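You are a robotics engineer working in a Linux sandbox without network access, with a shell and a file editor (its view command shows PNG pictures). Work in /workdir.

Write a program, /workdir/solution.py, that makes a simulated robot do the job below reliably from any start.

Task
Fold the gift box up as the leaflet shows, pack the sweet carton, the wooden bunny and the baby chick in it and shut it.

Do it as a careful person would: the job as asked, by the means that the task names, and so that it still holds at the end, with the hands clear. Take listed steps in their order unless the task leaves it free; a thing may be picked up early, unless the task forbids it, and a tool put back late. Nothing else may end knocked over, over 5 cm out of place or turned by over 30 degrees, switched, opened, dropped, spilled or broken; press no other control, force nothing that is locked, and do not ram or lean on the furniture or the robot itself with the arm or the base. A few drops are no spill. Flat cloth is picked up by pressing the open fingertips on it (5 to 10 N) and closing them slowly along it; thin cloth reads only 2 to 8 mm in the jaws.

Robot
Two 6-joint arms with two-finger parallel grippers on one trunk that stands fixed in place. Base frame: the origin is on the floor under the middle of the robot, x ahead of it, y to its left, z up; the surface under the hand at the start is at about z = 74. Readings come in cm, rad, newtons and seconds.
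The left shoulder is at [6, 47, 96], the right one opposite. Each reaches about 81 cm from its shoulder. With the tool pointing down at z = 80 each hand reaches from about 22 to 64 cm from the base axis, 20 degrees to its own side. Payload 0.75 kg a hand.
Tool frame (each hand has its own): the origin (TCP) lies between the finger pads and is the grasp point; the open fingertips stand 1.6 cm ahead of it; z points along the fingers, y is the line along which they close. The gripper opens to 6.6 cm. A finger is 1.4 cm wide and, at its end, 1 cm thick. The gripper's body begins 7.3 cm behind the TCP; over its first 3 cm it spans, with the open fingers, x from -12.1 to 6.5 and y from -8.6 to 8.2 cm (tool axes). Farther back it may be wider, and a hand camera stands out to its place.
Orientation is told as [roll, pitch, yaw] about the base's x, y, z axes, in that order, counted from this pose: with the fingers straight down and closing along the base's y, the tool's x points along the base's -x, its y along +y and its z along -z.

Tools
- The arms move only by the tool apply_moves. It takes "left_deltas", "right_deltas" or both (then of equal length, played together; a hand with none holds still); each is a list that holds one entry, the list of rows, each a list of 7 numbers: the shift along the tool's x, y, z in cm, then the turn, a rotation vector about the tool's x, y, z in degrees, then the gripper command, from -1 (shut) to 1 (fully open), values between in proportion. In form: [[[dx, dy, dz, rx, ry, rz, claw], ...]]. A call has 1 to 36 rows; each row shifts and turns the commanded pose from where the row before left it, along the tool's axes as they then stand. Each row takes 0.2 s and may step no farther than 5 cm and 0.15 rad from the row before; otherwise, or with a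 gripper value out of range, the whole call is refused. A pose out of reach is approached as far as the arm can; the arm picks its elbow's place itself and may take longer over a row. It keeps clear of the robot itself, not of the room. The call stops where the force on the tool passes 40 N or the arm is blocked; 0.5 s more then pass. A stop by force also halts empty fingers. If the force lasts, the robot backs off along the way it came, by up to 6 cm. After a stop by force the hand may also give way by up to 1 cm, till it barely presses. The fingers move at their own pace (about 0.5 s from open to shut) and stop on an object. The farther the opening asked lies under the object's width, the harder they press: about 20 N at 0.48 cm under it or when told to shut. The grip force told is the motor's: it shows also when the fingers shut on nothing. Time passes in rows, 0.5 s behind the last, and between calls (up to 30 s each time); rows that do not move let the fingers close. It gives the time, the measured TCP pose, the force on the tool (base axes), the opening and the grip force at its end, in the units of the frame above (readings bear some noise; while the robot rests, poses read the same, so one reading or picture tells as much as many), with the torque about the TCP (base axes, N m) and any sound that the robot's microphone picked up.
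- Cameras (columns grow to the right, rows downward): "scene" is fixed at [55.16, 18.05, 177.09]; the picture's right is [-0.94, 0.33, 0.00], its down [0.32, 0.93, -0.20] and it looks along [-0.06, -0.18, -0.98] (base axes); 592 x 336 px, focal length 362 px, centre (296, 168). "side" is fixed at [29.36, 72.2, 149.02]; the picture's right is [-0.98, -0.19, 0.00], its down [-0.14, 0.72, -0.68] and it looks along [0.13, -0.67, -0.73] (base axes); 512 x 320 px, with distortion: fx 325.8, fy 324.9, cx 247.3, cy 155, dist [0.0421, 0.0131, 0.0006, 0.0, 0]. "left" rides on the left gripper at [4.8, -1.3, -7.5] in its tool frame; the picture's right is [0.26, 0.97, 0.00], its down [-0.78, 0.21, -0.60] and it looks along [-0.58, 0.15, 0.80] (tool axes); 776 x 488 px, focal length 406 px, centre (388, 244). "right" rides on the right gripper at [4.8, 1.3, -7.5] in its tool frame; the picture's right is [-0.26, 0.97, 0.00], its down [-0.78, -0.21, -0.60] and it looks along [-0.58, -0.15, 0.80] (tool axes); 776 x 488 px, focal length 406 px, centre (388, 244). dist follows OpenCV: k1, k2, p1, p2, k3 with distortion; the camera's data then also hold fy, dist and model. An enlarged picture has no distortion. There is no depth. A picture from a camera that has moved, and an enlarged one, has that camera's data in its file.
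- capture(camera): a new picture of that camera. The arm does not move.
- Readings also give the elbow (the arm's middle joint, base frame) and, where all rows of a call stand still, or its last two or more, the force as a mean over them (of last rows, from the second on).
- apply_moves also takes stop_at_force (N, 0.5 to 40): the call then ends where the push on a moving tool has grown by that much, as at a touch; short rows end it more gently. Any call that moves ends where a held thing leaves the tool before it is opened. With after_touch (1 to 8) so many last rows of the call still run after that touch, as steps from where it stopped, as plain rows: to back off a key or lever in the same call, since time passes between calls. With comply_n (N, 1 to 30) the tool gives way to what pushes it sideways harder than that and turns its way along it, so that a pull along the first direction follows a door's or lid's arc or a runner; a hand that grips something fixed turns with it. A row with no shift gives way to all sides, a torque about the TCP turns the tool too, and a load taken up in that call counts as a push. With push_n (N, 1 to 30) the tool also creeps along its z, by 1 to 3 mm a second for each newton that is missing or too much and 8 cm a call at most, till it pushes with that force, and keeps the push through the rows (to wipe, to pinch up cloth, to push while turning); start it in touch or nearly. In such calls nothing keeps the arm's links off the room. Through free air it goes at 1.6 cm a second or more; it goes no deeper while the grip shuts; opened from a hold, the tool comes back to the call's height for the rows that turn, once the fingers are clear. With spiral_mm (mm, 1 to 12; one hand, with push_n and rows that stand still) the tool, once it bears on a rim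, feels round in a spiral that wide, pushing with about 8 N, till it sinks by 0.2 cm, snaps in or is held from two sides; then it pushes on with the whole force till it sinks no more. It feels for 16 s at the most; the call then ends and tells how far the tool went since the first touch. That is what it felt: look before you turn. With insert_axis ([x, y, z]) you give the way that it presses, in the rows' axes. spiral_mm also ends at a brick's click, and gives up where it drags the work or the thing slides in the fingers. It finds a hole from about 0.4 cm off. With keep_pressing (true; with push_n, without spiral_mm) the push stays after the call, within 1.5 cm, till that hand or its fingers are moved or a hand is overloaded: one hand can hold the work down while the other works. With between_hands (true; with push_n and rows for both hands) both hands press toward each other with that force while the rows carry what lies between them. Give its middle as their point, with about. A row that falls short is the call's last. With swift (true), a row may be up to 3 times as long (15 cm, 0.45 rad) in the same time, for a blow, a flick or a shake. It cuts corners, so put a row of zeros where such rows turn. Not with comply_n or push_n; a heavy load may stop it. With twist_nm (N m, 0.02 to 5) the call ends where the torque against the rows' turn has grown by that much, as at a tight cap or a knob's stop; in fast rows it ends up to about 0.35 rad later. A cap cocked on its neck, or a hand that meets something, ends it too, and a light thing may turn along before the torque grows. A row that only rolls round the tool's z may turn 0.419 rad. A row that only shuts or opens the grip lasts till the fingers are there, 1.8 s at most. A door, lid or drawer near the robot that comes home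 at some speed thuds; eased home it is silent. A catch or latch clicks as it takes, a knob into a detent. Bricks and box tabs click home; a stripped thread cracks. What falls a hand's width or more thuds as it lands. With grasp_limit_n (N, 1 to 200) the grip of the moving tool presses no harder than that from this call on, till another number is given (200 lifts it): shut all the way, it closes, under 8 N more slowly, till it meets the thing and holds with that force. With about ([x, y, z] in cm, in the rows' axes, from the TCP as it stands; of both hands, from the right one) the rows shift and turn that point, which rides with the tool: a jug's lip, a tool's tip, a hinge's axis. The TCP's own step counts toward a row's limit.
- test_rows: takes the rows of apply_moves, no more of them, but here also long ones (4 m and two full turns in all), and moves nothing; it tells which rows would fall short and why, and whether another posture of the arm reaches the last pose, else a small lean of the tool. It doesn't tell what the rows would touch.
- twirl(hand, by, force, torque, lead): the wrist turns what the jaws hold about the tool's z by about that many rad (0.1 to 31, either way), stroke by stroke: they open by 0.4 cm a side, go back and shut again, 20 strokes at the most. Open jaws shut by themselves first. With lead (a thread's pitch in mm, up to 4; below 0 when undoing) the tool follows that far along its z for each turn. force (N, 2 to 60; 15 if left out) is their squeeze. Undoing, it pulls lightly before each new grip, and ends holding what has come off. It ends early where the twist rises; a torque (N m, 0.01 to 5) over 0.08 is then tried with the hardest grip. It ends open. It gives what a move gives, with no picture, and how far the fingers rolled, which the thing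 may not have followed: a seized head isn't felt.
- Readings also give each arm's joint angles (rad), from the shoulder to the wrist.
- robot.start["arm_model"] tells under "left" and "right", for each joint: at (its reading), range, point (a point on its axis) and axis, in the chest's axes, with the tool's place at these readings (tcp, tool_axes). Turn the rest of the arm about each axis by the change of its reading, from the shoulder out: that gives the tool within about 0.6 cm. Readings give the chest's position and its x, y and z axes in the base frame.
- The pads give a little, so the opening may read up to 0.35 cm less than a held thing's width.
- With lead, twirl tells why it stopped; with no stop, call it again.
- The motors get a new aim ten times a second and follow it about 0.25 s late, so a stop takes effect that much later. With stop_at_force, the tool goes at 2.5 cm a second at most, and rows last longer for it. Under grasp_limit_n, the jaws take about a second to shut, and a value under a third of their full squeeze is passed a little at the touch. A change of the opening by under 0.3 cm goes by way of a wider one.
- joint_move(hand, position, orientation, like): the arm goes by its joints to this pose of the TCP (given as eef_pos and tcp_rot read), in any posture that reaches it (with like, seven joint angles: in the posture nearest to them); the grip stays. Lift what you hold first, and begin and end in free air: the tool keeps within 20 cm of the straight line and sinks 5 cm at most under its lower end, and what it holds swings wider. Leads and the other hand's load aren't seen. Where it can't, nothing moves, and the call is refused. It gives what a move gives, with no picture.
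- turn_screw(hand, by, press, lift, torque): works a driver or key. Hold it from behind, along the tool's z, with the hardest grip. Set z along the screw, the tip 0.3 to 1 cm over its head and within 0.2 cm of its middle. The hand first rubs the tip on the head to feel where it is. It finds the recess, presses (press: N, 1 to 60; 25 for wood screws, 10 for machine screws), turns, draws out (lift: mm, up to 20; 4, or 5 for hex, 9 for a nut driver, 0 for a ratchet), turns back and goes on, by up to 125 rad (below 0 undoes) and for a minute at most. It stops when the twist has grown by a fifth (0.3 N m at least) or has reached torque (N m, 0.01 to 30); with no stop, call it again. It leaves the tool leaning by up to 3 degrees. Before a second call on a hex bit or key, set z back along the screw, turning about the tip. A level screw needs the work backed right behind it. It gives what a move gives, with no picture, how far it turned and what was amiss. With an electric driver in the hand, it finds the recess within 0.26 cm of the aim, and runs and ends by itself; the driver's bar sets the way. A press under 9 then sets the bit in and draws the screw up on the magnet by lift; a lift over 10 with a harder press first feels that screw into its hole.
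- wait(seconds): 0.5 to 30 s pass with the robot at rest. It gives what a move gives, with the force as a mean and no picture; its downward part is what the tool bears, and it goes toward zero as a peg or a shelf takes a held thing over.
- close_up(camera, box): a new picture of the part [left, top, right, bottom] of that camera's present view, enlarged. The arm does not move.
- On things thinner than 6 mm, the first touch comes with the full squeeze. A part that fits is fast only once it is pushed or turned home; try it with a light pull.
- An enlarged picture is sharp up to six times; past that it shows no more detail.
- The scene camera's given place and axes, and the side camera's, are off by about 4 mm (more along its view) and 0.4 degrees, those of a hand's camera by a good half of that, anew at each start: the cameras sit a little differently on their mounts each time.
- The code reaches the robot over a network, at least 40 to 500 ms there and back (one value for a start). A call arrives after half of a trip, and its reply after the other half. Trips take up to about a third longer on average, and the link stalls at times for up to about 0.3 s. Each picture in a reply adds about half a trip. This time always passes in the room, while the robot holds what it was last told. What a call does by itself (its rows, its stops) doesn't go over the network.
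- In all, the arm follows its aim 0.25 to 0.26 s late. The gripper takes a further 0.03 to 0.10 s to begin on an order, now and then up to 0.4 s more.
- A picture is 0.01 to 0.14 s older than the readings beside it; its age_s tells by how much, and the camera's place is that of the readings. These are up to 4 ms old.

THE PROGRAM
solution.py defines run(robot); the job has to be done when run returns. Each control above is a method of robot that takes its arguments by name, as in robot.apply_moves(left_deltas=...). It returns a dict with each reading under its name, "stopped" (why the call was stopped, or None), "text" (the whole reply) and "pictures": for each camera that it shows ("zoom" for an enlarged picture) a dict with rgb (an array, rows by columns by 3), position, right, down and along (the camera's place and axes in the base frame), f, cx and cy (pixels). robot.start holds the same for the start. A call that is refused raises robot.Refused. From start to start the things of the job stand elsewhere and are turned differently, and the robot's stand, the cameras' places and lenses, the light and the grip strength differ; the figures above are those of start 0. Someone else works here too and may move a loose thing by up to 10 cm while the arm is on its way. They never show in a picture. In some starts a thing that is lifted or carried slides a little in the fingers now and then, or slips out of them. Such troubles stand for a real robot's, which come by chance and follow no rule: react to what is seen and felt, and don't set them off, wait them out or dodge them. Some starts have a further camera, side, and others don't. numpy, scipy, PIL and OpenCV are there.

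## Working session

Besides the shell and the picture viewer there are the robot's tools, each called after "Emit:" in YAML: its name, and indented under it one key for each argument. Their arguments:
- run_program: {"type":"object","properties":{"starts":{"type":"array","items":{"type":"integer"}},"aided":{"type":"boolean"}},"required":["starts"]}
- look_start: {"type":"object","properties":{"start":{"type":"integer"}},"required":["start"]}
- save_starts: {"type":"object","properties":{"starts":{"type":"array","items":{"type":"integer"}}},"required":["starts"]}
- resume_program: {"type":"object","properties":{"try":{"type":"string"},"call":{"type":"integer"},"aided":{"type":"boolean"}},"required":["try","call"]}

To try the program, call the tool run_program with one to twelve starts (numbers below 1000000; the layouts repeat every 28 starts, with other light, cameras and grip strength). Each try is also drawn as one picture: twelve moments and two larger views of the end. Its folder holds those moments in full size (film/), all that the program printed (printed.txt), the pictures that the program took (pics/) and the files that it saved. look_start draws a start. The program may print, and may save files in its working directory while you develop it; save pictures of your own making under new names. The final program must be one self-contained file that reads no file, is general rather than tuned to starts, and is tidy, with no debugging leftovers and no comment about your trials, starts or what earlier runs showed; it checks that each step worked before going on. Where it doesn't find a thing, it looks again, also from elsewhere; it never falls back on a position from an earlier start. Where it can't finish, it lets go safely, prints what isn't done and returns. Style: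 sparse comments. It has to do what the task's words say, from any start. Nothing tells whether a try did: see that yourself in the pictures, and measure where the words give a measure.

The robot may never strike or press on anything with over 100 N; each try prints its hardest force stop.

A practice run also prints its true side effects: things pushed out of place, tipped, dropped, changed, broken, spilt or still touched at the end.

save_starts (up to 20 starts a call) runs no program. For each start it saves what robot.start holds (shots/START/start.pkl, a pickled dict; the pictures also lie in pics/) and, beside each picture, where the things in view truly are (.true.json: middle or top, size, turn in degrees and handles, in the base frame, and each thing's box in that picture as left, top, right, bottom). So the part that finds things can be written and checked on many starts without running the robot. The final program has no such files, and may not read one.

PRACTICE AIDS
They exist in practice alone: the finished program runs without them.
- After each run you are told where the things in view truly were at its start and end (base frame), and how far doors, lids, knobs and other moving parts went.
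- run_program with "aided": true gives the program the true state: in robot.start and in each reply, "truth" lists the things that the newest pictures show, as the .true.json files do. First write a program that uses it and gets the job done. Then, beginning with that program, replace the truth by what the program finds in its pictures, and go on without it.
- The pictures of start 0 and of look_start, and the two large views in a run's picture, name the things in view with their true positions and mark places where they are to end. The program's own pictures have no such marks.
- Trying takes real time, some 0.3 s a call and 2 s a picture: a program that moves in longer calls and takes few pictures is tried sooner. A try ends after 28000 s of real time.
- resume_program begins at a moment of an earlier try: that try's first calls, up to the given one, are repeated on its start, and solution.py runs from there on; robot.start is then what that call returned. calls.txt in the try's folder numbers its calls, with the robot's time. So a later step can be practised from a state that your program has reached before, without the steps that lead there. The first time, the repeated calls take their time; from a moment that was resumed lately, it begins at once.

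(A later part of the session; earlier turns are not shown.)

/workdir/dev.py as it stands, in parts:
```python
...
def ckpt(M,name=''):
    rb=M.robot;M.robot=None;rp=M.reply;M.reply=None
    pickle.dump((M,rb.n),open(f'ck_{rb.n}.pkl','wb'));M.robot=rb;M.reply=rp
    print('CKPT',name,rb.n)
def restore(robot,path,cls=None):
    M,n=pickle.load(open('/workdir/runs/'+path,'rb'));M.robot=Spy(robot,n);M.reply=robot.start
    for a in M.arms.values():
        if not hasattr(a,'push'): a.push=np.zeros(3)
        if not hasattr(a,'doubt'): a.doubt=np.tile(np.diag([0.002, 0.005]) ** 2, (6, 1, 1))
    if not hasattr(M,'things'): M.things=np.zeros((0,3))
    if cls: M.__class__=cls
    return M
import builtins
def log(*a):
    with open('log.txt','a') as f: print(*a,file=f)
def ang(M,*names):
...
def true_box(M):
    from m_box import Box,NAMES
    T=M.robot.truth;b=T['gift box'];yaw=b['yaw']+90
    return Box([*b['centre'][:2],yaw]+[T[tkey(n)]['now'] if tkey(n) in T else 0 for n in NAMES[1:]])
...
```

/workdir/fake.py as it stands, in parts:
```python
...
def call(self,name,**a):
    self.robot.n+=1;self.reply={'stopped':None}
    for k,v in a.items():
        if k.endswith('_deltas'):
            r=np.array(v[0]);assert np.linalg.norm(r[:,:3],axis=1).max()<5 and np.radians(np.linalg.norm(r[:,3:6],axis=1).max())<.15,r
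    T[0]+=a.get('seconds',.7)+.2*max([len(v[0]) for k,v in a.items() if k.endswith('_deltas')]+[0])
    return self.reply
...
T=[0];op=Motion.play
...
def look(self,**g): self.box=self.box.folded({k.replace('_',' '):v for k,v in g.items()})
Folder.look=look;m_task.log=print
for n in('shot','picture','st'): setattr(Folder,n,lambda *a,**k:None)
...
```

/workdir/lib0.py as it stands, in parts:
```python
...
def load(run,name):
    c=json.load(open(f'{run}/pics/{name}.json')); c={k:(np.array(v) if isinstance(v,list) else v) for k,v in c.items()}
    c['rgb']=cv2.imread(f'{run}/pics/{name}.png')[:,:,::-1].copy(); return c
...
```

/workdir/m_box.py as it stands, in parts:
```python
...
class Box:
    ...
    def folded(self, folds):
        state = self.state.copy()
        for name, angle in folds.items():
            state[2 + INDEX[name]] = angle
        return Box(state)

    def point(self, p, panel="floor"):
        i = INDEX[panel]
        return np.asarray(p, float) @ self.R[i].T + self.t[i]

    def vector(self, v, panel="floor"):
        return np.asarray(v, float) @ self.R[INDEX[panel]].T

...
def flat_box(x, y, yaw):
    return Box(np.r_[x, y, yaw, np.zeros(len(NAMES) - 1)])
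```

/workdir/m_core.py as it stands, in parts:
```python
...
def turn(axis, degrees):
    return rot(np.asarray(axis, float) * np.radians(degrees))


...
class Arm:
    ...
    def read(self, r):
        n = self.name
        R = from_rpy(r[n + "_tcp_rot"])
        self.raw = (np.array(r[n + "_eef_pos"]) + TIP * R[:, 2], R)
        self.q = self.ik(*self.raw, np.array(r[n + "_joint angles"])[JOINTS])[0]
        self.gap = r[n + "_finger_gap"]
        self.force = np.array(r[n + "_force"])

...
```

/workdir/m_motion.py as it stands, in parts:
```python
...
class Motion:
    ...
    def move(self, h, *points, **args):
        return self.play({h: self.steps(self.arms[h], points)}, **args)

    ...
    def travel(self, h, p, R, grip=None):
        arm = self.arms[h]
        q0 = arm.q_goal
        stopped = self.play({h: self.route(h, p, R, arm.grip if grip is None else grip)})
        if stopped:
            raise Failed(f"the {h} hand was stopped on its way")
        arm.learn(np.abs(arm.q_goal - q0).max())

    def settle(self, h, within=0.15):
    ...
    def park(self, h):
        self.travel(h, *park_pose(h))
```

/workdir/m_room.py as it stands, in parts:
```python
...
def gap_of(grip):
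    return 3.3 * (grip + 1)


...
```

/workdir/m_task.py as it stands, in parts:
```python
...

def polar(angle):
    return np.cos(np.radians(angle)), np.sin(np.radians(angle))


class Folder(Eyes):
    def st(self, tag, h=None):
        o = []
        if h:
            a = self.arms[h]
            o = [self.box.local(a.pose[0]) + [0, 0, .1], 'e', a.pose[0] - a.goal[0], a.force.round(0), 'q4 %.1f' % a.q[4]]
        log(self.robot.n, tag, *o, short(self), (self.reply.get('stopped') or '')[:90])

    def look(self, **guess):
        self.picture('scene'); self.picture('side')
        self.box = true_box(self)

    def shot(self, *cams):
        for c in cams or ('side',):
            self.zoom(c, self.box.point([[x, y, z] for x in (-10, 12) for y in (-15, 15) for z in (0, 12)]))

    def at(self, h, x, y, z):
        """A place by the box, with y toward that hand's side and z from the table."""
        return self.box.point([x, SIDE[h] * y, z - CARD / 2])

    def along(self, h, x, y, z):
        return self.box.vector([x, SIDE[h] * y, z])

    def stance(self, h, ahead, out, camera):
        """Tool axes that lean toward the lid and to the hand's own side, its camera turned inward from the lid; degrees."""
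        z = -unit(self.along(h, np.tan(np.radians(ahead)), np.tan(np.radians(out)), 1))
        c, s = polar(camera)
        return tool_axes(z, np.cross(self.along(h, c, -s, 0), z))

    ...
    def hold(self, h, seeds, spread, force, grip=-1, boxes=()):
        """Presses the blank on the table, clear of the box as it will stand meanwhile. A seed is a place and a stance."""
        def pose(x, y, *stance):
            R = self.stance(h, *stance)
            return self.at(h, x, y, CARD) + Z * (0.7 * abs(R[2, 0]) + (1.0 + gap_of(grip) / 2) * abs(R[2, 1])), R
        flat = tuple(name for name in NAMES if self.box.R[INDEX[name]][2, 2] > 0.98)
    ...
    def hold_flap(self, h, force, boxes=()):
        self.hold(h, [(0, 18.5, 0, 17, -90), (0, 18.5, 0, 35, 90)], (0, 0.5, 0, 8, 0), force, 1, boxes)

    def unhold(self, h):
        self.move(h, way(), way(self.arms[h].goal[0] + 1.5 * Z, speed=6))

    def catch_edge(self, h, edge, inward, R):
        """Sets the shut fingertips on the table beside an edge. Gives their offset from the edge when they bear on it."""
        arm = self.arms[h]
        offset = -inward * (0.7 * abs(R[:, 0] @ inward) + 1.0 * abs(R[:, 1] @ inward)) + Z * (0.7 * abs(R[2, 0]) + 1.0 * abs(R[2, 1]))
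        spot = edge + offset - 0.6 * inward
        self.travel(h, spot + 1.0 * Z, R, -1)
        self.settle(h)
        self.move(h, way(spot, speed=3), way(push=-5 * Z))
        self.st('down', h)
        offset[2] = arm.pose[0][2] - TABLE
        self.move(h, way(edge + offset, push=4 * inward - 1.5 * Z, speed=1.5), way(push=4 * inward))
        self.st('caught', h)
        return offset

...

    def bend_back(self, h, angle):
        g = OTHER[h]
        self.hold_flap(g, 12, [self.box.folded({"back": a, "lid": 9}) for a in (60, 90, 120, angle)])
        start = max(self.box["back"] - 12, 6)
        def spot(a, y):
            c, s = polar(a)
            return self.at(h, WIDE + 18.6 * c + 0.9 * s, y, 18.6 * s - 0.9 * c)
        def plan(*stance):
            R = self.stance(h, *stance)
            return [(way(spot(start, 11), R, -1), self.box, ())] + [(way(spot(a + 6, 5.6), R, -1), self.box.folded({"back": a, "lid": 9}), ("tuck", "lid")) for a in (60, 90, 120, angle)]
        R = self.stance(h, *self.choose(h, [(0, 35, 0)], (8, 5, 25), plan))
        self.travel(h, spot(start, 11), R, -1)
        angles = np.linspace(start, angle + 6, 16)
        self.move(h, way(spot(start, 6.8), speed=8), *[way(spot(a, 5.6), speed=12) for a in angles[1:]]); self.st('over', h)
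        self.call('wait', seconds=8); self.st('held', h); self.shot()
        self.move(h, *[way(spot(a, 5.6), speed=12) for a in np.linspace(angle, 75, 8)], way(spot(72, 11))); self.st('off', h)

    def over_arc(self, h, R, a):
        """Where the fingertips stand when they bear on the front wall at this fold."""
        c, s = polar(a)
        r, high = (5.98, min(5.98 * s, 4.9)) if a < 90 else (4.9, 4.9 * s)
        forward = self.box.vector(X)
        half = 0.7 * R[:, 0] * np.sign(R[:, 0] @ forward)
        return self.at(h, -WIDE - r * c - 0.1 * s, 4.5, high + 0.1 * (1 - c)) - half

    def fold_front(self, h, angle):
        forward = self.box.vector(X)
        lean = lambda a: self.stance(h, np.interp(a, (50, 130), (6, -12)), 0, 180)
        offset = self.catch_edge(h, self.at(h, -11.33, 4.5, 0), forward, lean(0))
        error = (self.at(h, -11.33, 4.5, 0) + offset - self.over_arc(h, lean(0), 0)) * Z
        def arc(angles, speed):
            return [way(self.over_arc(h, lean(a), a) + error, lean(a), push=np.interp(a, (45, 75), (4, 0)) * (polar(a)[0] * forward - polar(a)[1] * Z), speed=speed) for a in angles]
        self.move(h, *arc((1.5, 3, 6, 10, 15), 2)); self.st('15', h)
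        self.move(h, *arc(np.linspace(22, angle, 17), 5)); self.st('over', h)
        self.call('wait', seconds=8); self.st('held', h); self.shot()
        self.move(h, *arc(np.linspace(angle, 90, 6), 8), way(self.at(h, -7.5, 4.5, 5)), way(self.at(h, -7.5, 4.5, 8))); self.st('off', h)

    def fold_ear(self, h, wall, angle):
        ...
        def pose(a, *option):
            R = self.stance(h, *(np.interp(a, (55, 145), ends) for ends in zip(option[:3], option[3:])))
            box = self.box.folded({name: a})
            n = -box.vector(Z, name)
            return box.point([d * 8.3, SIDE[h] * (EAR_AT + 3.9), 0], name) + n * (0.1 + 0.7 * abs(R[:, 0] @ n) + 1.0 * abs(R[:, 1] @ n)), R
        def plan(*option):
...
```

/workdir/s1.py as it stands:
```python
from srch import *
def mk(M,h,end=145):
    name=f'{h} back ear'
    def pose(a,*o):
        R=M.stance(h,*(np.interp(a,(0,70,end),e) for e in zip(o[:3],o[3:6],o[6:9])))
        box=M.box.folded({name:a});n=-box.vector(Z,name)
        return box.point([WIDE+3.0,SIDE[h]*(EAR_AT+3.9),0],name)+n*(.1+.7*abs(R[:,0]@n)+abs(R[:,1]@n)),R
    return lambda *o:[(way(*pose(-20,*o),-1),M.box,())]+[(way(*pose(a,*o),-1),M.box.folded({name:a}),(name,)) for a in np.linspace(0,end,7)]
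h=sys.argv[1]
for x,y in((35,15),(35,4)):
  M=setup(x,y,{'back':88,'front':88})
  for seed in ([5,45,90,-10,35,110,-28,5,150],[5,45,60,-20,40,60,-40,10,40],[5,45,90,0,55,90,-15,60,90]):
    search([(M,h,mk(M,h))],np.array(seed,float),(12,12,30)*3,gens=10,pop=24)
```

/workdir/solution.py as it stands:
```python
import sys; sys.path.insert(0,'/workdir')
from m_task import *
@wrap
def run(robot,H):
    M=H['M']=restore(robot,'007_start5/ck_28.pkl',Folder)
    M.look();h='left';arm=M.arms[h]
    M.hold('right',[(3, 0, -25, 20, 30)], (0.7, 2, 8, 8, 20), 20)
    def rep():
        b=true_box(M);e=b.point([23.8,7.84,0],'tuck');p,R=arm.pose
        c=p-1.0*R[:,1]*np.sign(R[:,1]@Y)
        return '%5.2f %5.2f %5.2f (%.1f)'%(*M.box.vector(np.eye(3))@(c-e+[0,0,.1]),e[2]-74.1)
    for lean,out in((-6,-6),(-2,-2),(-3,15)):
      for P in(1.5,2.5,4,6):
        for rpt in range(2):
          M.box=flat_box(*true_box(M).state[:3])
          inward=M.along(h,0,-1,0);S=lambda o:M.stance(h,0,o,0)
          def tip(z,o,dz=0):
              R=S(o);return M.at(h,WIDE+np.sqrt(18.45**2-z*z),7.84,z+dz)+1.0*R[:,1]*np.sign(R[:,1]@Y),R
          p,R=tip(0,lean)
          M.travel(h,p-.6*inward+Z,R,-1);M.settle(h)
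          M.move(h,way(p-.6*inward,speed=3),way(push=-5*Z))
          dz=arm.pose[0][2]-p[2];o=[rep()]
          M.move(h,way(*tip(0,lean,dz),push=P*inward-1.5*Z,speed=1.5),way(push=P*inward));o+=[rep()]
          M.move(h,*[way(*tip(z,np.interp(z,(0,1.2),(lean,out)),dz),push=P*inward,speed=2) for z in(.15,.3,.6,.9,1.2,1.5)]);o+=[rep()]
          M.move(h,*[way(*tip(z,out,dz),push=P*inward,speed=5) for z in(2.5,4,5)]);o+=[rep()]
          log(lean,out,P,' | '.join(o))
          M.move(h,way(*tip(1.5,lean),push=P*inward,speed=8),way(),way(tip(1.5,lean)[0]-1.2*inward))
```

```bash
cd /workdir && sed -i 's/S=lambda o:M.stance(h,0,o,0)/S=lambda o:turn(M.box.vector(X),-o)@M.stance(h,-15,0,0)/; s/return M.at(h,WIDE+np.sqrt(18.45\*\*2-z\*z),7.84,z+dz)+1.0\*R\[:,1\]\*np.sign(R\[:,1\]@Y),R/return M.at(h,WIDE+np.sqrt(18.45**2-z*z),7.84,z+dz)+1.0*R[:,1]*np.sign(R[:,1]@Y)-.7*R[:,0]*np.sign(-R[2,0]),R/; s/c=p-1.0\*R\[:,1\]\*np.sign(R\[:,1\]@Y)/c=p-1.0*R[:,1]*np.sign(R[:,1]@Y)+.7*R[:,0]*np.sign(-R[2,0])/; s/M.box.vector(np.eye(3))@/M.box.R[0].T@/' solution.py && sed -i 's/^Folder.look=look/m_task.true_box=lambda M:M.box\nFolder.look=look/' fake.py && python fake.py 2>&1 | sed -n '1,14p'; sed -i 's/(2, 0)/(2,0)/' solution.py
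```

```text
   chose right [  3.   0. -25.  20.  30.] room 1.0 score 1.0
29 r 21 clr 3.1 q4 0.57..1.36 dq 0.09 [ 1.1  0.9  1.2 -0.3  0.6  0.8] [ 3.  -0.   1.7]
30 r 4 clr 1.9 q4 0.55..0.56 dq 0.01 [ 1.1  0.9  1.2 -0.3  0.6  0.9] [ 3.  -0.   0.5]
31 l 16 clr 3.1 q4 1.07..1.40 dq 0.12 [ 0.6  1.   0.9 -0.4  1.1  0.8] [24.5  9.4  1.2]
32 l 3 clr 2.1 q4 1.05..1.06 dq 0.01 [ 0.6  1.   0.9 -0.4  1.   0.8] [24.5  9.4  0.2]
33 l 3 clr 2.1 q4 1.06..1.07 dq 0.02 [ 0.6  1.1  0.9 -0.4  1.1  0.8] [24.5  8.8  0.2]
34 l 6 clr 2.3 q4 1.07..1.09 dq 0.01 [ 0.6  1.   0.9 -0.3  1.1  0.8] [24.4  8.8  1.7]
35 l 6 clr 4.1 q4 1.10..1.14 dq 0.02 [ 0.6  0.9  0.9 -0.3  1.1  0.8] [23.8  8.8  5.2]
-6 -6 1.5  0.00  0.60  0.00 (0.0) | -0.00  0.00  0.00 (0.0) | -0.06  0.00  1.50 (0.0) | -0.69  0.00  5.00 (0.0)
36 l 5 clr 3.6 q4 1.06..1.12 dq 0.07 [ 0.6  1.   1.  -0.4  1.1  0.8] [24.4 10.   1.7]
37 l 3 clr 3.1 q4 1.06..1.07 dq 0.01 [ 0.6  1.   0.9 -0.4  1.1  0.8] [24.5  9.4  1.2]
38 l 3 clr 2.1 q4 1.05..1.06 dq 0.01 [ 0.6  1.   0.9 -0.4  1.   0.8] [24.5  9.4  0.2]
39 l 3 clr 2.1 q4 1.06..1.07 dq 0.02 [ 0.6  1.1  0.9 -0.4  1.1  0.8] [24.5  8.8  0.2]
40 l 6 clr 2.3 q4 1.07..1.09 dq 0.01 [ 0.6  1.   0.9 -0.3  1.1  0.8] [24.4  8.8  1.7]
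```

Emit:
resume_program:
  try: "007_start5"
  call: 28
  aided: true

```text
start 5: the program ran to its end; ended at 306 s after 167 calls; force stops 0; side effects: gift box is still touched; picture: runs/020_start5/film.png
truly, at the start (base frame, cm): gift box middle [34.9, 8.1, 74.1], turned -87.0 degrees; sweet carton middle [54.2, -16.2, 75.5], turned -12.0 degrees; gift box inside top [35.3, 8.1, 74.2], turned -87.0 degrees; wooden bunny middle [52.9, -24.3, 75.3], turned -102.0 degrees; baby chick middle [50.8, -32.0, 76.1], turned -12.0 degrees; gift box right inner wall middle [35.8, -10.4, 74.1], turned to 0.0 degrees (shut 90.0, open 0.0); gift box right wall top middle [35.6, -7.2, 74.1], turned to 0.0 degrees (shut 90.0, open 0.0); gift box right outer wall middle [35.5, -4.0, 74.1], turned to -0.0 degrees (shut 90.0, open 0.0); gift tray middle [52.5, -24.0, 74.5], turned -12.0 degrees; gift box right back ear middle [43.6, -2.7, 74.1], turned to 0.0 degrees (shut 90.0, open 0.0); gift box right front ear middle [27.2, -3.5, 74.1], turned to -0.0 degrees (shut 90.0, open 0.0); gift box front wall middle [26.6, 7.7, 74.1], turned to 0.0 degrees (shut 90.0, open 0.0); gift box right lid wing middle [52.1, -1.6, 74.1], turned to 0.0 degrees (shut 90.0, open 0.0); gift box left front ear middle [26.2, 18.9, 74.1], turned to -0.0 degrees (shut 90.0, open 0.0); gift box left outer wall middle [34.3, 20.2, 74.1], turned to -0.0 degrees (shut 90.0, open 0.0); gift box back wall middle [43.2, 8.5, 74.1], turned to -0.0 degrees (shut 90.0, open 0.0)
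truly, at the end (base frame, cm): gift box middle [35.0, 8.2, 74.1], turned -97.0 degrees; sweet carton middle [54.2, -16.2, 75.5], turned -12.0 degrees; gift box inside top [35.4, 8.2, 74.2], turned -97.0 degrees; wooden bunny middle [52.9, -24.3, 75.3], turned -102.0 degrees; baby chick middle [50.8, -32.0, 76.1], turned -12.0 degrees; gift box back wall middle [43.3, 7.3, 74.1], turned to 0.1 degrees (shut 90.0, open 0.0); gift box left lid wing middle [52.8, 16.7, 74.1], turned to 0.8 degrees (shut 90.0, open 0.0); gift box tuck flap middle [59.3, 5.4, 74.2], turned to 1.1 degrees (shut 90.0, open 0.0); gift box front wall middle [26.7, 9.2, 74.1], turned to 0.1 degrees (shut 90.0, open 0.0); gift box right outer wall middle [33.6, -3.8, 74.1], turned to 0.1 degrees (shut 90.0, open 0.0); gift box right back ear middle [41.8, -3.8, 74.1], turned to 0.1 degrees (shut 90.0, open 0.0); gift box left outer wall middle [36.4, 20.3, 74.1], turned to 0.1 degrees (shut 90.0, open 0.0); gift box left back ear middle [44.4, 18.4, 74.1], turned to 0.2 degrees (shut 90.0, open 0.0); gift box lid middle [51.5, 6.3, 74.1], turned to -0.1 degrees (shut 90.0, open 0.0); gift box right wall top middle [33.2, -7.0, 74.1], turned to -0.0 degrees (shut 90.0, open 0.0); gift box left front ear middle [28.2, 20.3, 74.1], turned to 0.0 degrees (shut 90.0, open 0.0)
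truly, parts that move: gift box right inner wall turns from 90 (shut) to 0 (open) degrees: 0 at the start, 0 to 0 on the way, 0 at the end; gift box right wall top turns from 90 (shut) to 0 (open) degrees: 0 at the start, 0 to 0 on the way, -0 at the end; gift box right outer wall turns from 90 (shut) to 0 (open) degrees: -0 at the start, -0 to 0.1 on the way, 0.1 at the end; gift box right back ear turns from 90 (shut) to 0 (open) degrees: 0 at the start, 0 to 0.1 on the way, 0.1 at the end; gift box right front ear turns from 90 (shut) to 0 (open) degrees: -0 at the start, -0 to 0.1 on the way, 0.1 at the end; gift box front wall turns from 90 (shut) to 0 (open) degrees: 0 at the start, 0 to 0.1 on the way, 0.1 at the end; gift box right lid wing turns from 90 (shut) to 0 (open) degrees: 0 at the start, 0 to 0 on the way, 0 at the end; gift box left front ear turns from 90 (shut) to 0 (open) degrees: -0 at the start, -0 to -0 on the way, 0 at the end
CKPT end 195
```

```bash
cd /workdir && ./lg
```

```text
/workdir/runs/020_start5
   chose right [  3.   0. -25.  20.  30.] room 1.0 score 1.0
32 hold [3.13 0.17 0.79] e [0.12 0.18 0.15] [ 2.  0. 20.] q4 0.6 F-0 B0 L-0 T? l:e0,0 s0,-0,0 w? r:e0,0 s0,-0,? w? [34.9, 8.1, 74.1] 3 t0 
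-6 -6 1.5  0.09  0.53  0.11 (0.0) | -0.20 -0.44  0.22 (0.0) | -0.23 -0.40  0.45 (1.2) | -0.87 -0.83  5.31 (-0.0)
-6 -6 1.5 -0.11  0.81  0.08 (-0.0) | -0.24 -0.44  0.11 (-0.0) | -0.27 -0.42  0.13 (1.3) | -0.83 -0.48  5.09 (0.0)
-6 -6 2.5  0.11  0.58  0.09 (0.0) | -0.14 -0.43  0.08 (0.0) | -0.70 -1.19  1.37 (0.0) | -1.17 -1.04  4.98 (0.0)
-6 -6 2.5  0.12  0.71  0.06 (0.0) | -0.32 -0.48  0.06 (0.0) | -0.51 -0.07  0.09 (1.4) | -1.30 -0.51  5.26 (0.0)
-6 -6 4  0.15  0.45  0.06 (0.0) | -0.13 -0.13  0.09 (0.0) | -0.08 -0.26  0.14 (1.3) | -1.59 -1.77  5.22 (0.0)
-6 -6 4  0.18  0.48  0.05 (0.0) | -0.12 -0.28  0.04 (0.0) | -0.15 -0.32  0.09 (1.4) | -1.54 -1.73  5.17 (0.0)
-6 -6 6  0.20  0.49  0.07 (0.0) | -0.16 -0.46  0.06 (0.1) | -0.25 -0.21  0.07 (1.5) | -2.30 -2.41  5.27 (0.0)
-6 -6 6  0.13  0.46  0.07 (0.0) | -0.05 -0.46  0.03 (0.1) | -0.17 -0.18  0.07 (1.6) | -0.26 -0.23  0.22 (4.9)
-2 -2 1.5  0.06  0.31  0.08 (0.0) | -0.09 -0.18  0.04 (0.1) | -0.08 -0.20  0.11 (1.3) | -0.98 -0.66  5.13 (0.0)
-2 -2 1.5  0.04  0.50  0.06 (0.0) | -0.07 -0.23  0.07 (0.0) | -0.12 -0.24  0.11 (1.4) | -1.02 -0.66  5.13 (0.0)
-2 -2 2.5  0.13  0.40  0.10 (0.0) | -0.12 -0.28  0.09 (0.0) | -0.12 -0.33  0.09 (1.4) | -1.28 -1.21  5.07 (0.1)
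-2 -2 2.5  0.14  0.48  0.03 (0.1) | -0.19 -0.34  0.02 (0.1) | -0.94 -1.10  1.33 (0.0) | -1.29 -1.04  5.19 (0.0)
-2 -2 4 -0.11  0.60  0.10 (0.0) | -0.39 -0.44  0.11 (0.0) | -0.45 -0.13  0.03 (1.4) | -0.49 -0.19  0.13 (4.8)
-2 -2 4  0.10  0.49  0.06 (0.0) | -0.15 -0.25  0.06 (0.0) | -0.17 -0.28  0.09 (1.4) | -0.21 -0.33  0.19 (4.8)
-2 -2 6  0.14  0.53  0.08 (0.0) | -0.14 -0.40  0.06 (0.1) | -0.44 -0.23  0.13 (1.4) | -0.43 -0.29  0.12 (4.9)
-2 -2 6 -0.03  0.42  0.03 (0.0) | -0.36 -0.11  0.05 (0.1) | -0.62 -0.28  0.11 (1.2) | -0.64 -0.36  0.06 (5.0)
-3 15 1.5  0.06  0.53  0.08 (0.0) | -0.07 -0.06  0.05 (0.0) | -0.12 -0.11  0.21 (1.3) | -0.15 -0.09  0.23 (4.8)
-3 15 1.5  0.15  0.40  0.02 (0.1) |  0.02 -0.16  0.05 (0.1) | -0.26 -0.16  1.15 (0.3) | -0.92 -0.64  4.96 (0.0)
-3 15 2.5 -0.05  0.63  0.07 (0.0) | -0.16 -0.17  0.07 (0.0) | -0.17 -0.22  0.14 (1.4) | -0.21 -0.23  0.13 (4.9)
-3 15 2.5  0.01  0.62  0.04 (0.1) | -0.08 -0.19  0.06 (0.0) | -0.08 -0.25  0.13 (1.5) | -0.11 -0.28  0.11 (4.8)
-3 15 4  0.12  0.44  0.05 (0.0) | -0.08 -0.27  0.03 (0.0) | -0.06 -0.38  0.16 (1.6) | -0.07 -0.40  0.14 (4.9)
-3 15 4 -0.04  0.54  0.05 (0.1) | -0.19 -0.40  0.08 (0.0) | -0.27 -0.14  0.15 (1.6) | -0.27 -0.19  0.04 (5.1)
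-3 15 6  0.18  0.39  0.04 (0.0) | -0.03 -0.21  0.04 (0.0) |  0.05 -0.49  0.13 (1.7) |  0.02 -0.54  0.05 (5.1)
-3 15 6  0.19  0.47  0.05 (0.1) |  0.05 -0.17  0.03 (0.1) |  0.10 -0.45  0.12 (1.7) |  0.05 -0.47  0.10 (5.2)
10:28:49
```

```bash
cd /workdir
python - <<'E'
s=open('m_task.py').read()
a=s.index("    def catch_edge");b=s.index("    def bend_back")
s=s[:a]+'''    def catch_edge(self, h, p, R, inward):
        """Sets the shut fingertips on the table and slides them to p, against an edge. Gives how high the table was felt."""
        arm = self.arms[h]
        self.travel(h, p - 0.6 * inward + Z, R, -1)
        self.settle(h)
        self.move(h, way(p - 0.6 * inward, speed=3), way(push=-5 * Z))
        self.st('down', h)
        error = (arm.pose[0] - p) * Z
        self.move(h, way(p + error, push=PRELOAD * inward - 1.5 * Z, speed=1.5), way(push=PRELOAD * inward))
        self.st('caught', h)
        return error

    def lift_back(self, h):
        g = OTHER[h]
        self.hold(g, [(3, 0, -25, 25, 30)], (0.7, 2, 8, 8, 20), 20, boxes=[self.box.folded({"back": 45, "lid": 11})])
        inward = self.along(h, 0, -1, 0)
        def pose(a):
            c, s = polar(a)
            R = turn(self.box.vector(X), -SIDE[h] * np.interp(a, (0, 3, 12), (-3, 15, 22))) @ self.stance(h, np.interp(a, (5, 30), (-15, -5)), 0, 0)
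            return self.at(h, WIDE + 18.2 * c, 7.84, 18.2 * s) - inward * bear(R, inward) + Z * bear(R, Z), R
        error = self.catch_edge(h, *pose(0), inward)
        def arc(angles, speed):
            return [way(p + error, R, push=PRELOAD * inward, speed=speed) for p, R in map(pose, angles)]
        self.move(h, *arc((0.4, 0.8, 1.5, 2.2, 3, 4), 2), *arc(range(8, 49, 4), 6)); self.st('48', h)
        self.call('wait', seconds=6); self.st('held', h)
        self.move(h, *arc(range(44, 27, -4), 10), way(), way(pose(28)[0] - 3 * inward, speed=5)); self.st('off', h)
        self.unhold(g)

'''+s[b:]
s=s.replace('''def polar(angle):''','''PRELOAD = 3.2


def bear(R, n, gap=0.0):
    """How far the fingertips reach from their middle in that direction."""
    return 0.7 * abs(R[:, 0] @ n) + (1.0 + gap / 2) * abs(R[:, 1] @ n)


def polar(angle):''')
s=s.replace("Z * (0.7 * abs(R[2, 0]) + (1.0 + gap_of(grip) / 2) * abs(R[2, 1]))","Z * bear(R, Z, gap_of(grip))")
s=s.replace("(0.1 + 0.7 * abs(R[:, 0] @ n) + 1.0 * abs(R[:, 1] @ n))","(0.1 + bear(R, n))")
s=s.replace("""np.interp(a, (50, 130), (6, -12)), 0, 180)""","""np.interp(a, (0, 10, 50, 130), (3, -5, -5, -12)), 0, 180)""")
s=s.replace("""        offset = self.catch_edge(h, self.at(h, -11.33, 4.5, 0), forward, lean(0))
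        error = (self.at(h, -11.33, 4.5, 0) + offset - self.over_arc(h, lean(0), 0)) * Z
""","""        error = self.catch_edge(h, self.over_arc(h, lean(0), 0), lean(0), forward)
""")
s=s.replace("np.interp(a, (45, 75), (4, 0))","np.interp(a, (45, 75), (PRELOAD, 0))")
open('m_task.py','w').write(s)
open('solution.py','w').write('''import sys; sys.path.insert(0,'/workdir')
from m_task import *
@wrap
def run(robot,H):
    M=H['M']=restore(robot,'007_start5/ck_28.pkl',Folder)
    M.look()
    M.lift_back('left');M.look(back=20);ckpt(M)
    assert M.box['back']>14
    M.bend_back('left',143);M.look(back=86);ckpt(M)
    assert M.box['back']>70
    M.fold_front('left',147);M.look(front=88);ckpt(M)
    assert M.box['front']>70
    M.fold_ear('left','back',148);M.look(left_back_ear=88)
    M.fold_ear('left','front',152);M.look(left_front_ear=90);ckpt(M)
    M.unhold('right');M.hold_flap('left',12)
    M.fold_ear('right','back',148);M.look(right_back_ear=88)
    M.fold_ear('right','front',152);M.look(right_front_ear=90)
    M.unhold('left');M.park('left');M.park('right');M.look();M.shot('side','scene')
''')
E
time python fake.py 2>&1 | grep -v "^[0-9]* [lr] " | head -40
```

```text
   chose right [  3.   0. -25.  25.  30.] room 1.3 score 1.3
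CKPT  37
   chose right [  0.   18.5   0.   17.  -90. ] room 1.3 score 1.3
   chose left [ 0. 35.  0.] room 1.0 score 1.0
CKPT  43
CKPT  51
   chose left [  3.  45.  82. -24.  59.  70.] room 0.9 score 0.9
   chose left [ -6.2  19.7 150.    0.2  18.5 170. ] room 0.7 score 0.7
       0.7lfrontear S0.20 | 2.3 S0.22 | 2.9 S0.25 | 2.7 S0.28 | 1.7 | 0.8lwing | 1.0 | 1.0front
CKPT  59
   chose left [  0.   18.5   0.   17.  -90. ] room 1.5 score 1.5
   chose right [  3.  45.  82. -24.  59.  70.] room 0.9 score 0.9
   chose right [ -9.2  19.7 128.8   0.1  20.9 176.9] room 1.0 score 1.0
       1.0 | 2.3 | 2.9 | 2.5 | 1.8 | 1.0 | 1.1 | 1.0
CKPT end 74
time [188.70000000000005]
real	0m10.025s
user	0m9.659s
sys	0m0.282s
```

Emit:
resume_program:
  try: "007_start5"
  call: 28
  aided: true

```text
start 5: the program ran to its end; ended at 94 s after 16 calls; force stops 0; side effects: none; picture: runs/021_start5/film.png
truly, at the start (base frame, cm): gift box middle [34.9, 8.1, 74.1], turned -87.0 degrees; sweet carton middle [54.2, -16.2, 75.5], turned -12.0 degrees; gift box inside top [35.3, 8.1, 74.2], turned -87.0 degrees; wooden bunny middle [52.9, -24.3, 75.3], turned -102.0 degrees; baby chick middle [50.8, -32.0, 76.1], turned -12.0 degrees; gift box right inner wall middle [35.8, -10.4, 74.1], turned to 0.0 degrees (shut 90.0, open 0.0); gift box right wall top middle [35.6, -7.2, 74.1], turned to 0.0 degrees (shut 90.0, open 0.0); gift box right outer wall middle [35.5, -4.0, 74.1], turned to -0.0 degrees (shut 90.0, open 0.0); gift tray middle [52.5, -24.0, 74.5], turned -12.0 degrees; gift box right back ear middle [43.6, -2.7, 74.1], turned to 0.0 degrees (shut 90.0, open 0.0); gift box right front ear middle [27.2, -3.5, 74.1], turned to -0.0 degrees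 (shut 90.0, open 0.0); gift box front wall middle [26.6, 7.7, 74.1], turned to 0.0 degrees (shut 90.0, open 0.0); gift box right lid wing middle [52.1, -1.6, 74.1], turned to 0.0 degrees (shut 90.0, open 0.0); gift box left front ear middle [26.2, 18.9, 74.1], turned to -0.0 degrees (shut 90.0, open 0.0); gift box left outer wall middle [34.3, 20.2, 74.1], turned to -0.0 degrees (shut 90.0, open 0.0); gift box back wall middle [43.2, 8.5, 74.1], turned to -0.0 degrees (shut 90.0, open 0.0)
truly, at the end (base frame, cm): gift box middle [34.9, 8.0, 74.4], turned -88.0 degrees; sweet carton middle [54.2, -16.2, 75.5], turned -12.0 degrees; gift box inside top [35.3, 8.0, 74.5], turned -88.0 degrees; wooden bunny middle [52.9, -24.3, 75.3], turned -102.0 degrees; baby chick middle [50.8, -32.0, 76.1], turned -12.0 degrees; gift box back wall middle [43.2, 8.4, 74.1], turned to 3.9 degrees (shut 90.0, open 0.0); gift box front wall middle [26.6, 7.7, 75.0], turned to -0.0 degrees (shut 90.0, open 0.0); gift box left lid wing middle [51.1, 19.2, 74.1], turned to -0.0 degrees (shut 90.0, open 0.0); gift box right outer wall middle [35.4, -4.1, 74.4], turned to 0.0 degrees (shut 90.0, open 0.0); gift box right back ear middle [43.5, -2.8, 74.1], turned to 0.0 degrees (shut 90.0, open 0.0); gift box left outer wall middle [34.3, 20.1, 74.4], turned to 0.1 degrees (shut 90.0, open 0.0); gift box left back ear middle [42.5, 19.6, 74.1], turned to 0.0 degrees (shut 90.0, open 0.0); gift box lid middle [51.4, 8.7, 74.1], turned to -0.3 degrees (shut 90.0, open 0.0); gift box right front ear middle [27.2, -3.5, 75.0], turned to 0.0 degrees (shut 90.0, open 0.0); gift box right wall top middle [35.5, -7.3, 74.4], turned to -0.0 degrees (shut 90.0, open 0.0); gift box left front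 ear middle [26.2, 18.9, 75.0], turned to 0.0 degrees (shut 90.0, open 0.0)
truly, parts that move: gift box right inner wall turns from 90 (shut) to 0 (open) degrees: 0 at the start, 0 to 0 on the way, 0 at the end; gift box right wall top turns from 90 (shut) to 0 (open) degrees: 0 at the start, 0 to 0 on the way, -0 at the end; gift box right outer wall turns from 90 (shut) to 0 (open) degrees: -0 at the start, -0 to -0 on the way, 0 at the end; gift box right back ear turns from 90 (shut) to 0 (open) degrees: 0 at the start, 0 to 0 on the way, 0 at the end; gift box right front ear turns from 90 (shut) to 0 (open) degrees: -0 at the start, -0 to -0 on the way, 0 at the end; gift box front wall turns from 90 (shut) to 0 (open) degrees: 0 at the start, 0 to 0 on the way, -0 at the end; gift box right lid wing turns from 90 (shut) to 0 (open) degrees: 0 at the start, 0 to 0 on the way, 0 at the end; gift box left front ear turns from 90 (shut) to 0 (open) degrees: -0 at the start, -0 to -0 on the way, 0 at the end
CKPT  44
Traceback (most recent call last):
  File "/workdir/dev.py", line 42, in run
    try: f(robot,H)
         ~^^^^^^^^^
  File "solution.py", line 8, in run
    assert M.box['back']>14
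           ^^^^^^^^^^^^^^^^
AssertionError

CKPT end 44
```

```bash
cd /workdir && ./lg
```

```text
/workdir/runs/021_start5
   chose right [  3.   0. -25.  25.  30.] room 1.3 score 1.3
32 hold [3.15 0.12 0.8 ] e [0.15 0.13 0.07] [ 3.  3. 20.] q4 0.4 F-0 B0 L-0 T? l:e0,0 s0,-0,0 w? r:e0,0 s0,-0,? w? [34.9, 8.1, 74.1] 3 t0 
37 down [23.58  9.29  0.31] e [ 0.04 -0.15  0.08] [-0.  2.  8.] q4 0.9 F-0 B0 L-0 T-0 l:e0,0 s0,-0,0 w-0 r:e0,0 s0,-0,? w? [34.9, 8.1, 74.1] 3 t0 
38 caught [23.17  8.41  0.32] e [-0.36 -0.46  0.  ] [-5.  6.  1.] q4 1.0 F0 B0 L-0 T-0 l:e0,0 s0,-0,0 w0 r:e0,0 s0,-0,? w? [34.9, 8.1, 74.1] 3 t0 
39 48 [16.94  7.96 14.18] e [-0.55 -0.86  0.14] [ 6. -2.  0.] q4 1.0 F0 B4 L-0 T-0 l:e0,0 s0,-0,0 w-0 r:e0,0 s0,-0,? w? [34.9, 8.1, 74.1] 2 t0 
40 held [16.77  8.   14.26] e [-0.72 -0.83  0.22] [ 3. -2. -2.] q4 1.0 F-0 B4 L-0 T-0 l:e0,0 s0,-0,0 w-0 r:e0,0 s0,-0,? w? [34.9, 8.1, 74.1] 2 t0 
41 off [21.23 11.82  8.87] e [-0.19  0.02 -0.12] [ 5. -2. -2.] q4 0.9 F-0 B4 L-0 T-0 l:e0,0 s0,-0,0 w-0 r:e0,0 s0,-0,? w? [34.9, 8.1, 74.1] 2 t0 
10:30:56
```

```bash
cd /workdir && cp solution.py sol_a.py && cat > solution.py <<'E'
import sys; sys.path.insert(0,'/workdir')
from m_task import *
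@wrap
def run(robot,H):
    M=H['M']=restore(robot,'007_start5/ck_28.pkl',Folder)
    M.look();h='left';arm=M.arms[h]
    M.hold('right',[(3, 0, -25, 25, 30)], (0.7, 2, 8, 8, 20), 28)
    def rep():
        b=true_box(M);e=b.point([23.5,7.84,0],'tuck');p,R=arm.pose
        return '%5.2f %5.2f %5.2f (%.1f)'%(*M.box.R[0].T@(p-e),e[2]-74.1)
    for top in(50,62):
      for P in(3,4.5):
        for rpt in range(2):
          M.box=flat_box(*true_box(M).state[:3])
          inward=M.along(h,0,-1,0)
          def pose(a):
              c,s=polar(a)
              R=turn(M.box.vector(X),-np.interp(a,(0,3,12),(-3,15,top)))@M.stance(h,-12,0,90)
              return M.at(h,WIDE+18.2*c,7.84,18.2*s)-R[:,0]*.7*np.sign(R[:,0]@inward)+Z*abs(R[2,1]),R
          p,R=pose(0)
          M.travel(h,p-.6*inward+Z,R,-1);M.settle(h)
          M.move(h,way(p-.6*inward,speed=3),way(push=-5*Z))
          err=(arm.pose[0]-p)*Z
          M.move(h,way(p+err,push=P*inward-1.5*Z,speed=1.5),way(push=P*inward));o=[rep()]
          arc=lambda A:[way(p+err,R,push=P*inward,speed=2.5) for p,R in map(pose,A)]
          M.move(h,*arc((.4,.8,1.5,2.2,3,4,5,6)));o+=[rep()]
          M.move(h,*arc((8,10,12)));o+=[rep()]
          M.move(h,way(pose(12)[0]+2*inward,speed=3));o+=[rep(),M.box.state[2]]
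          log(top,P,*o,sep=' | ')
          M.move(h,way(pose(9)[0]-2*inward,speed=6))
E
python fake.py 2>&1 | sed -n '1,12p'
```

```text
   chose right [  3.   0. -25.  25.  30.] room 1.3 score 1.3
29 r 21 clr 3.0 q4 0.44..1.35 dq 0.09 [ 1.1  0.9  1.3 -0.3  0.5  0.8] [ 3.  -0.   1.8]
30 r 4 clr 1.8 q4 0.42..0.43 dq 0.01 [ 1.1  0.9  1.3 -0.3  0.4  0.9] [ 3.  -0.   0.6]
31 l 16 clr 3.3 q4 1.06..1.40 dq 0.12 [ 0.6  1.   0.9 -0.3  1.1 -0.8] [23.5  9.1  1.1]
32 l 3 clr 2.3 q4 1.05..1.05 dq 0.01 [ 0.6  1.   0.9 -0.3  1.  -0.8] [23.5  9.1  0.1]
33 l 4 clr 2.3 q4 1.05..1.06 dq 0.01 [ 0.6  1.   0.9 -0.3  1.1 -0.8] [23.5  8.5  0.1]
34 l 8 clr 2.4 q4 0.63..1.01 dq 0.13 [ 0.4  0.8  1.3  0.5  0.6 -1.4] [23.5  8.5  1.7]
35 l 6 clr 3.1 q4 0.61..0.71 dq 0.15 [ 0.3  0.9  1.5  1.3  0.7 -2.1] [23.2  8.3  3.3]
36 l 4 clr 3.3 q4 0.69..0.71 dq 0.01 [ 0.4  0.9  1.4  1.2  0.7 -2.1] [23.2  6.3  3.3]
50 | 3 |  0.05  0.70  0.14 (0.0) | -0.05  0.63  1.67 (0.0) | -0.35  0.45  3.28 (0.0) | -0.35 -1.55  3.28 (0.0) | 3.210358106517543
37 l 4 clr 2.5 q4 0.70..0.73 dq 0.02 [ 0.3  0.9  1.5  1.3  0.7 -2.2] [23.3 10.4  2.5]
38 l 16 clr 3.3 q4 0.75..1.18 dq 0.16 [ 0.6  1.   0.9 -0.3  1.1 -0.8] [23.5  9.1  1.1]
```

Emit:
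resume_program:
  try: "007_start5"
  call: 28
  aided: true

```text
start 5: the program ran to its end; ended at 83 s after 13 calls; force stops 0; side effects: gift box is still touched; picture: runs/022_start5/film.png
truly, at the start (base frame, cm): gift box middle [34.9, 8.1, 74.1], turned -87.0 degrees; sweet carton middle [54.2, -16.2, 75.5], turned -12.0 degrees; gift box inside top [35.3, 8.1, 74.2], turned -87.0 degrees; wooden bunny middle [52.9, -24.3, 75.3], turned -102.0 degrees; baby chick middle [50.8, -32.0, 76.1], turned -12.0 degrees; gift box right inner wall middle [35.8, -10.4, 74.1], turned to 0.0 degrees (shut 90.0, open 0.0); gift box right wall top middle [35.6, -7.2, 74.1], turned to 0.0 degrees (shut 90.0, open 0.0); gift box right outer wall middle [35.5, -4.0, 74.1], turned to -0.0 degrees (shut 90.0, open 0.0); gift tray middle [52.5, -24.0, 74.5], turned -12.0 degrees; gift box right back ear middle [43.6, -2.7, 74.1], turned to 0.0 degrees (shut 90.0, open 0.0); gift box right front ear middle [27.2, -3.5, 74.1], turned to -0.0 degrees (shut 90.0, open 0.0); gift box front wall middle [26.6, 7.7, 74.1], turned to 0.0 degrees (shut 90.0, open 0.0); gift box right lid wing middle [52.1, -1.6, 74.1], turned to 0.0 degrees (shut 90.0, open 0.0); gift box left front ear middle [26.2, 18.9, 74.1], turned to -0.0 degrees (shut 90.0, open 0.0); gift box left outer wall middle [34.3, 20.2, 74.1], turned to -0.0 degrees (shut 90.0, open 0.0); gift box back wall middle [43.2, 8.5, 74.1], turned to -0.0 degrees (shut 90.0, open 0.0)
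truly, at the end (base frame, cm): gift box middle [34.9, 8.1, 74.1], turned -87.0 degrees; sweet carton middle [54.2, -16.2, 75.5], turned -12.0 degrees; gift box inside top [35.3, 8.1, 74.2], turned -87.0 degrees; wooden bunny middle [52.9, -24.3, 75.3], turned -102.0 degrees; baby chick middle [50.8, -32.0, 76.1], turned -12.0 degrees; gift box back wall middle [43.2, 8.5, 74.1], turned to 0.0 degrees (shut 90.0, open 0.0); gift box left lid wing middle [51.1, 19.3, 74.1], turned to 0.0 degrees (shut 90.0, open 0.0); gift box tuck flap middle [59.4, 9.2, 74.1], turned to -0.4 degrees (shut 90.0, open 0.0); gift box lid middle [51.5, 8.8, 74.1], turned to 0.1 degrees (shut 90.0, open 0.0); gift box front wall middle [26.6, 7.7, 74.1], turned to -0.0 degrees (shut 90.0, open 0.0); gift box right outer wall middle [35.4, -4.0, 74.1], turned to 0.0 degrees (shut 90.0, open 0.0); gift box right back ear middle [43.6, -2.7, 74.1], turned to 0.0 degrees (shut 90.0, open 0.0); gift box left outer wall middle [34.3, 20.2, 74.1], turned to 0.0 degrees (shut 90.0, open 0.0); gift box left back ear middle [42.6, 19.6, 74.1], turned to 0.0 degrees (shut 90.0, open 0.0); gift box right wall top middle [35.6, -7.2, 74.1], turned to -0.0 degrees (shut 90.0, open 0.0); gift box left front ear middle [26.2, 18.9, 74.1], turned to 0.0 degrees (shut 90.0, open 0.0)
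truly, parts that move: gift box right inner wall turns from 90 (shut) to 0 (open) degrees: 0 at the start, 0 to 0 on the way, 0 at the end; gift box right wall top turns from 90 (shut) to 0 (open) degrees: 0 at the start, 0 to 0 on the way, -0 at the end; gift box right outer wall turns from 90 (shut) to 0 (open) degrees: -0 at the start, -0 to -0 on the way, 0 at the end; gift box right back ear turns from 90 (shut) to 0 (open) degrees: 0 at the start, 0 to 0 on the way, 0 at the end; gift box right front ear turns from 90 (shut) to 0 (open) degrees: -0 at the start, -0 to -0 on the way, 0 at the end; gift box front wall turns from 90 (shut) to 0 (open) degrees: 0 at the start, 0 to 0 on the way, -0 at the end; gift box right lid wing turns from 90 (shut) to 0 (open) degrees: 0 at the start, 0 to 0 on the way, 0 at the end; gift box left front ear turns from 90 (shut) to 0 (open) degrees: -0 at the start, -0 to -0 on the way, 0 at the end
Traceback (most recent call last):
  File "/workdir/dev.py", line 42, in run
    try: f(robot,H)
         ~^^^^^^^^^
  File "solution.py", line 29, in run
    log(top,P,*o,sep=' | ')
    ~~~^^^^^^^^^^^^^^^^^^^^
TypeError: log() got an unexpected keyword argument 'sep'

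CKPT end 41
```

```bash
cd /workdir && ./lg
```

```text
/workdir/runs/022_start5
   chose right [  3.   0. -25.  25.  30.] room 1.3 score 1.3
32 hold [3.06 0.11 0.78] e [0.06 0.12 0.04] [ 2.  0. 31.] q4 0.4 F-0 B0 L-0 T? l:e0,0 s0,-0,0 w? r:e0,0 s0,-0,? w? [34.9, 8.1, 74.1] 3 t0 
10:33:39
```

```bash
cd /workdir && sed -i "s/^def log(\*a):/def log(*a,**k):/; s/print(\*a,file=f)/print(*a,file=f,**k)/" dev.py && sed -i 's/m_task.log=print/m_task.log=print/' fake.py && python - <<'E'
import pickle
L=pickle.load(open('/workdir/runs/022_start5/calls.pkl','rb'))
for n,k,a,r in L[-7:]:
    T={t['name']:t for t in r.get('truth',[])}
    print(n,k,r['left_eef_pos'],r['left_force'],[T.get('gift box '+x,{}).get('now') for x in('back wall','lid','tuck flap')])
E
```

```text
35 apply_moves [57.47, 18.14, 76.66] [6.1, -3.6, -2.1] [0.0, -0.0, -0.0]
36 apply_moves [57.78, 18.08, 77.17] [-5.6, 4.0, 0.9] [0.0, -0.0, -0.0]
37 apply_moves [57.84, 17.86, 75.81] [2.0, -1.5, 8.4] [0.0, -0.0, -0.0]
38 apply_moves [57.54, 17.12, 75.82] [-1.9, 4.8, 0.8] [0.0, -0.0, 0.0]
39 apply_moves [56.56, 17.25, 76.61] [4.9, -3.2, -2.9] [0.0, 0.1, -0.4]
40 apply_moves [55.21, 16.81, 77.49] [1.3, -0.9, 1.0] [0.0, 0.1, -0.4]
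41 apply_moves [55.59, 15.89, 77.1] [-3.6, 1.4, 1.8] [0.0, 0.1, -0.4]
```

Emit:
resume_program:
  try: "007_start5"
  call: 28
  aided: true

```text
start 5: the program ran to its end; ended at 185 s after 72 calls; force stops 0; side effects: gift box is still touched; picture: runs/023_start5/film.png
truly, at the start (base frame, cm): gift box middle [34.9, 8.1, 74.1], turned -87.0 degrees; sweet carton middle [54.2, -16.2, 75.5], turned -12.0 degrees; gift box inside top [35.3, 8.1, 74.2], turned -87.0 degrees; wooden bunny middle [52.9, -24.3, 75.3], turned -102.0 degrees; baby chick middle [50.8, -32.0, 76.1], turned -12.0 degrees; gift box right inner wall middle [35.8, -10.4, 74.1], turned to 0.0 degrees (shut 90.0, open 0.0); gift box right wall top middle [35.6, -7.2, 74.1], turned to 0.0 degrees (shut 90.0, open 0.0); gift box right outer wall middle [35.5, -4.0, 74.1], turned to -0.0 degrees (shut 90.0, open 0.0); gift tray middle [52.5, -24.0, 74.5], turned -12.0 degrees; gift box right back ear middle [43.6, -2.7, 74.1], turned to 0.0 degrees (shut 90.0, open 0.0); gift box right front ear middle [27.2, -3.5, 74.1], turned to -0.0 degrees (shut 90.0, open 0.0); gift box front wall middle [26.6, 7.7, 74.1], turned to 0.0 degrees (shut 90.0, open 0.0); gift box right lid wing middle [52.1, -1.6, 74.1], turned to 0.0 degrees (shut 90.0, open 0.0); gift box left front ear middle [26.2, 18.9, 74.1], turned to -0.0 degrees (shut 90.0, open 0.0); gift box left outer wall middle [34.3, 20.2, 74.1], turned to -0.0 degrees (shut 90.0, open 0.0); gift box back wall middle [43.2, 8.5, 74.1], turned to -0.0 degrees (shut 90.0, open 0.0)
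truly, at the end (base frame, cm): gift box middle [34.9, 8.1, 74.1], turned -89.0 degrees; sweet carton middle [54.2, -16.2, 75.5], turned -12.0 degrees; gift box inside top [35.3, 8.1, 74.2], turned -89.0 degrees; wooden bunny middle [52.9, -24.3, 75.3], turned -102.0 degrees; baby chick middle [50.8, -32.0, 76.1], turned -12.0 degrees; gift box left lid wing middle [51.4, 18.8, 74.1], turned to 0.2 degrees (shut 90.0, open 0.0); gift box back wall middle [43.2, 8.2, 74.1], turned to 0.0 degrees (shut 90.0, open 0.0); gift box front wall middle [26.6, 7.9, 74.1], turned to 0.1 degrees (shut 90.0, open 0.0); gift box tuck flap middle [59.4, 8.5, 74.1], turned to -0.9 degrees (shut 90.0, open 0.0); gift box right outer wall middle [35.1, -4.0, 74.1], turned to 0.0 degrees (shut 90.0, open 0.0); gift box right back ear middle [43.3, -3.0, 74.1], turned to 0.1 degrees (shut 90.0, open 0.0); gift box left outer wall middle [34.7, 20.1, 74.1], turned to 0.1 degrees (shut 90.0, open 0.0); gift box left back ear middle [42.9, 19.4, 74.1], turned to 0.0 degrees (shut 90.0, open 0.0); gift box lid middle [51.5, 8.3, 74.1], turned to 0.3 degrees (shut 90.0, open 0.0); gift box right wall top middle [35.1, -7.3, 74.1], turned to -0.0 degrees (shut 90.0, open 0.0); gift box left front ear middle [26.5, 19.1, 74.1], turned to 0.0 degrees (shut 90.0, open 0.0)
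truly, parts that move: gift box right inner wall turns from 90 (shut) to 0 (open) degrees: 0 at the start, 0 to 0 on the way, 0 at the end; gift box right wall top turns from 90 (shut) to 0 (open) degrees: 0 at the start, 0 to 0 on the way, -0 at the end; gift box right outer wall turns from 90 (shut) to 0 (open) degrees: -0 at the start, -0 to 0.1 on the way, 0 at the end; gift box right back ear turns from 90 (shut) to 0 (open) degrees: 0 at the start, 0 to 0.1 on the way, 0.1 at the end; gift box right front ear turns from 90 (shut) to 0 (open) degrees: -0 at the start, -0 to -0 on the way, 0 at the end; gift box front wall turns from 90 (shut) to 0 (open) degrees: 0 at the start, 0 to 0.1 on the way, 0.1 at the end; gift box right lid wing turns from 90 (shut) to 0 (open) degrees: 0 at the start, 0 to 0 on the way, 0 at the end; gift box left front ear turns from 90 (shut) to 0 (open) degrees: -0 at the start, -0 to -0 on the way, 0 at the end
CKPT end 100
```

```bash
cd /workdir && ./lg
```

```text
/workdir/runs/023_start5
   chose right [  3.   0. -25.  25.  30.] room 1.3 score 1.3
32 hold [3.08 0.13 0.79] e [0.08 0.14 0.06] [ 3.  3. 28.] q4 0.4 F-0 B0 L-0 T? l:e0,0 s0,-0,0 w? r:e0,0 s0,-0,? w? [34.9, 8.1, 74.1] 3 t0 
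50 | 3 | -0.32  0.25  0.38 (0.1) | -0.30  0.11  1.35 (0.4) | -0.97 -0.73  3.90 (0.0) | -0.55 -1.77  3.51 (0.0) | 3.0
50 | 3 | -0.46  0.72  0.19 (0.0) | -0.94  0.15  1.76 (0.0) | -1.34 -0.03  3.50 (0.0) | -0.76 -0.99  3.12 (0.0) | 3.0
50 | 4.5 | -0.03  0.67  0.17 (0.0) | -0.57 -0.58  1.94 (0.1) | -1.18 -1.03  3.62 (0.1) | -0.51 -1.46  3.15 (0.1) | 2.0
50 | 4.5 | -0.03  0.48  0.17 (0.1) | -0.71 -0.60  1.86 (0.0) | -1.20 -0.89  3.44 (0.0) | -0.63 -1.45  3.05 (0.0) | 2.0
62 | 3 | -0.18  0.37  0.14 (0.1) | -0.52 -0.06  1.60 (0.0) | -1.09 -0.59  3.04 (0.0) | -0.74 -1.67  2.70 (0.0) | 2.0
62 | 3 | -0.05  0.33  0.20 (0.0) | -0.76 -0.28  1.48 (0.0) | -1.33 -0.59  2.93 (0.0) | -0.89 -1.76  2.74 (0.0) | 2.0
62 | 4.5 | -0.52  0.64  0.23 (0.0) | -1.05 -0.33  2.03 (0.0) | -1.57 -0.67  3.43 (0.0) | -0.83 -1.34  3.13 (0.0) | 2.0
62 | 4.5 | -0.21  0.55  0.21 (0.0) | -0.73 -0.36  1.65 (0.0) | -1.60 -1.17  3.06 (0.0) | -0.91 -1.84  2.70 (0.0) | 1.0
10:37:05
```

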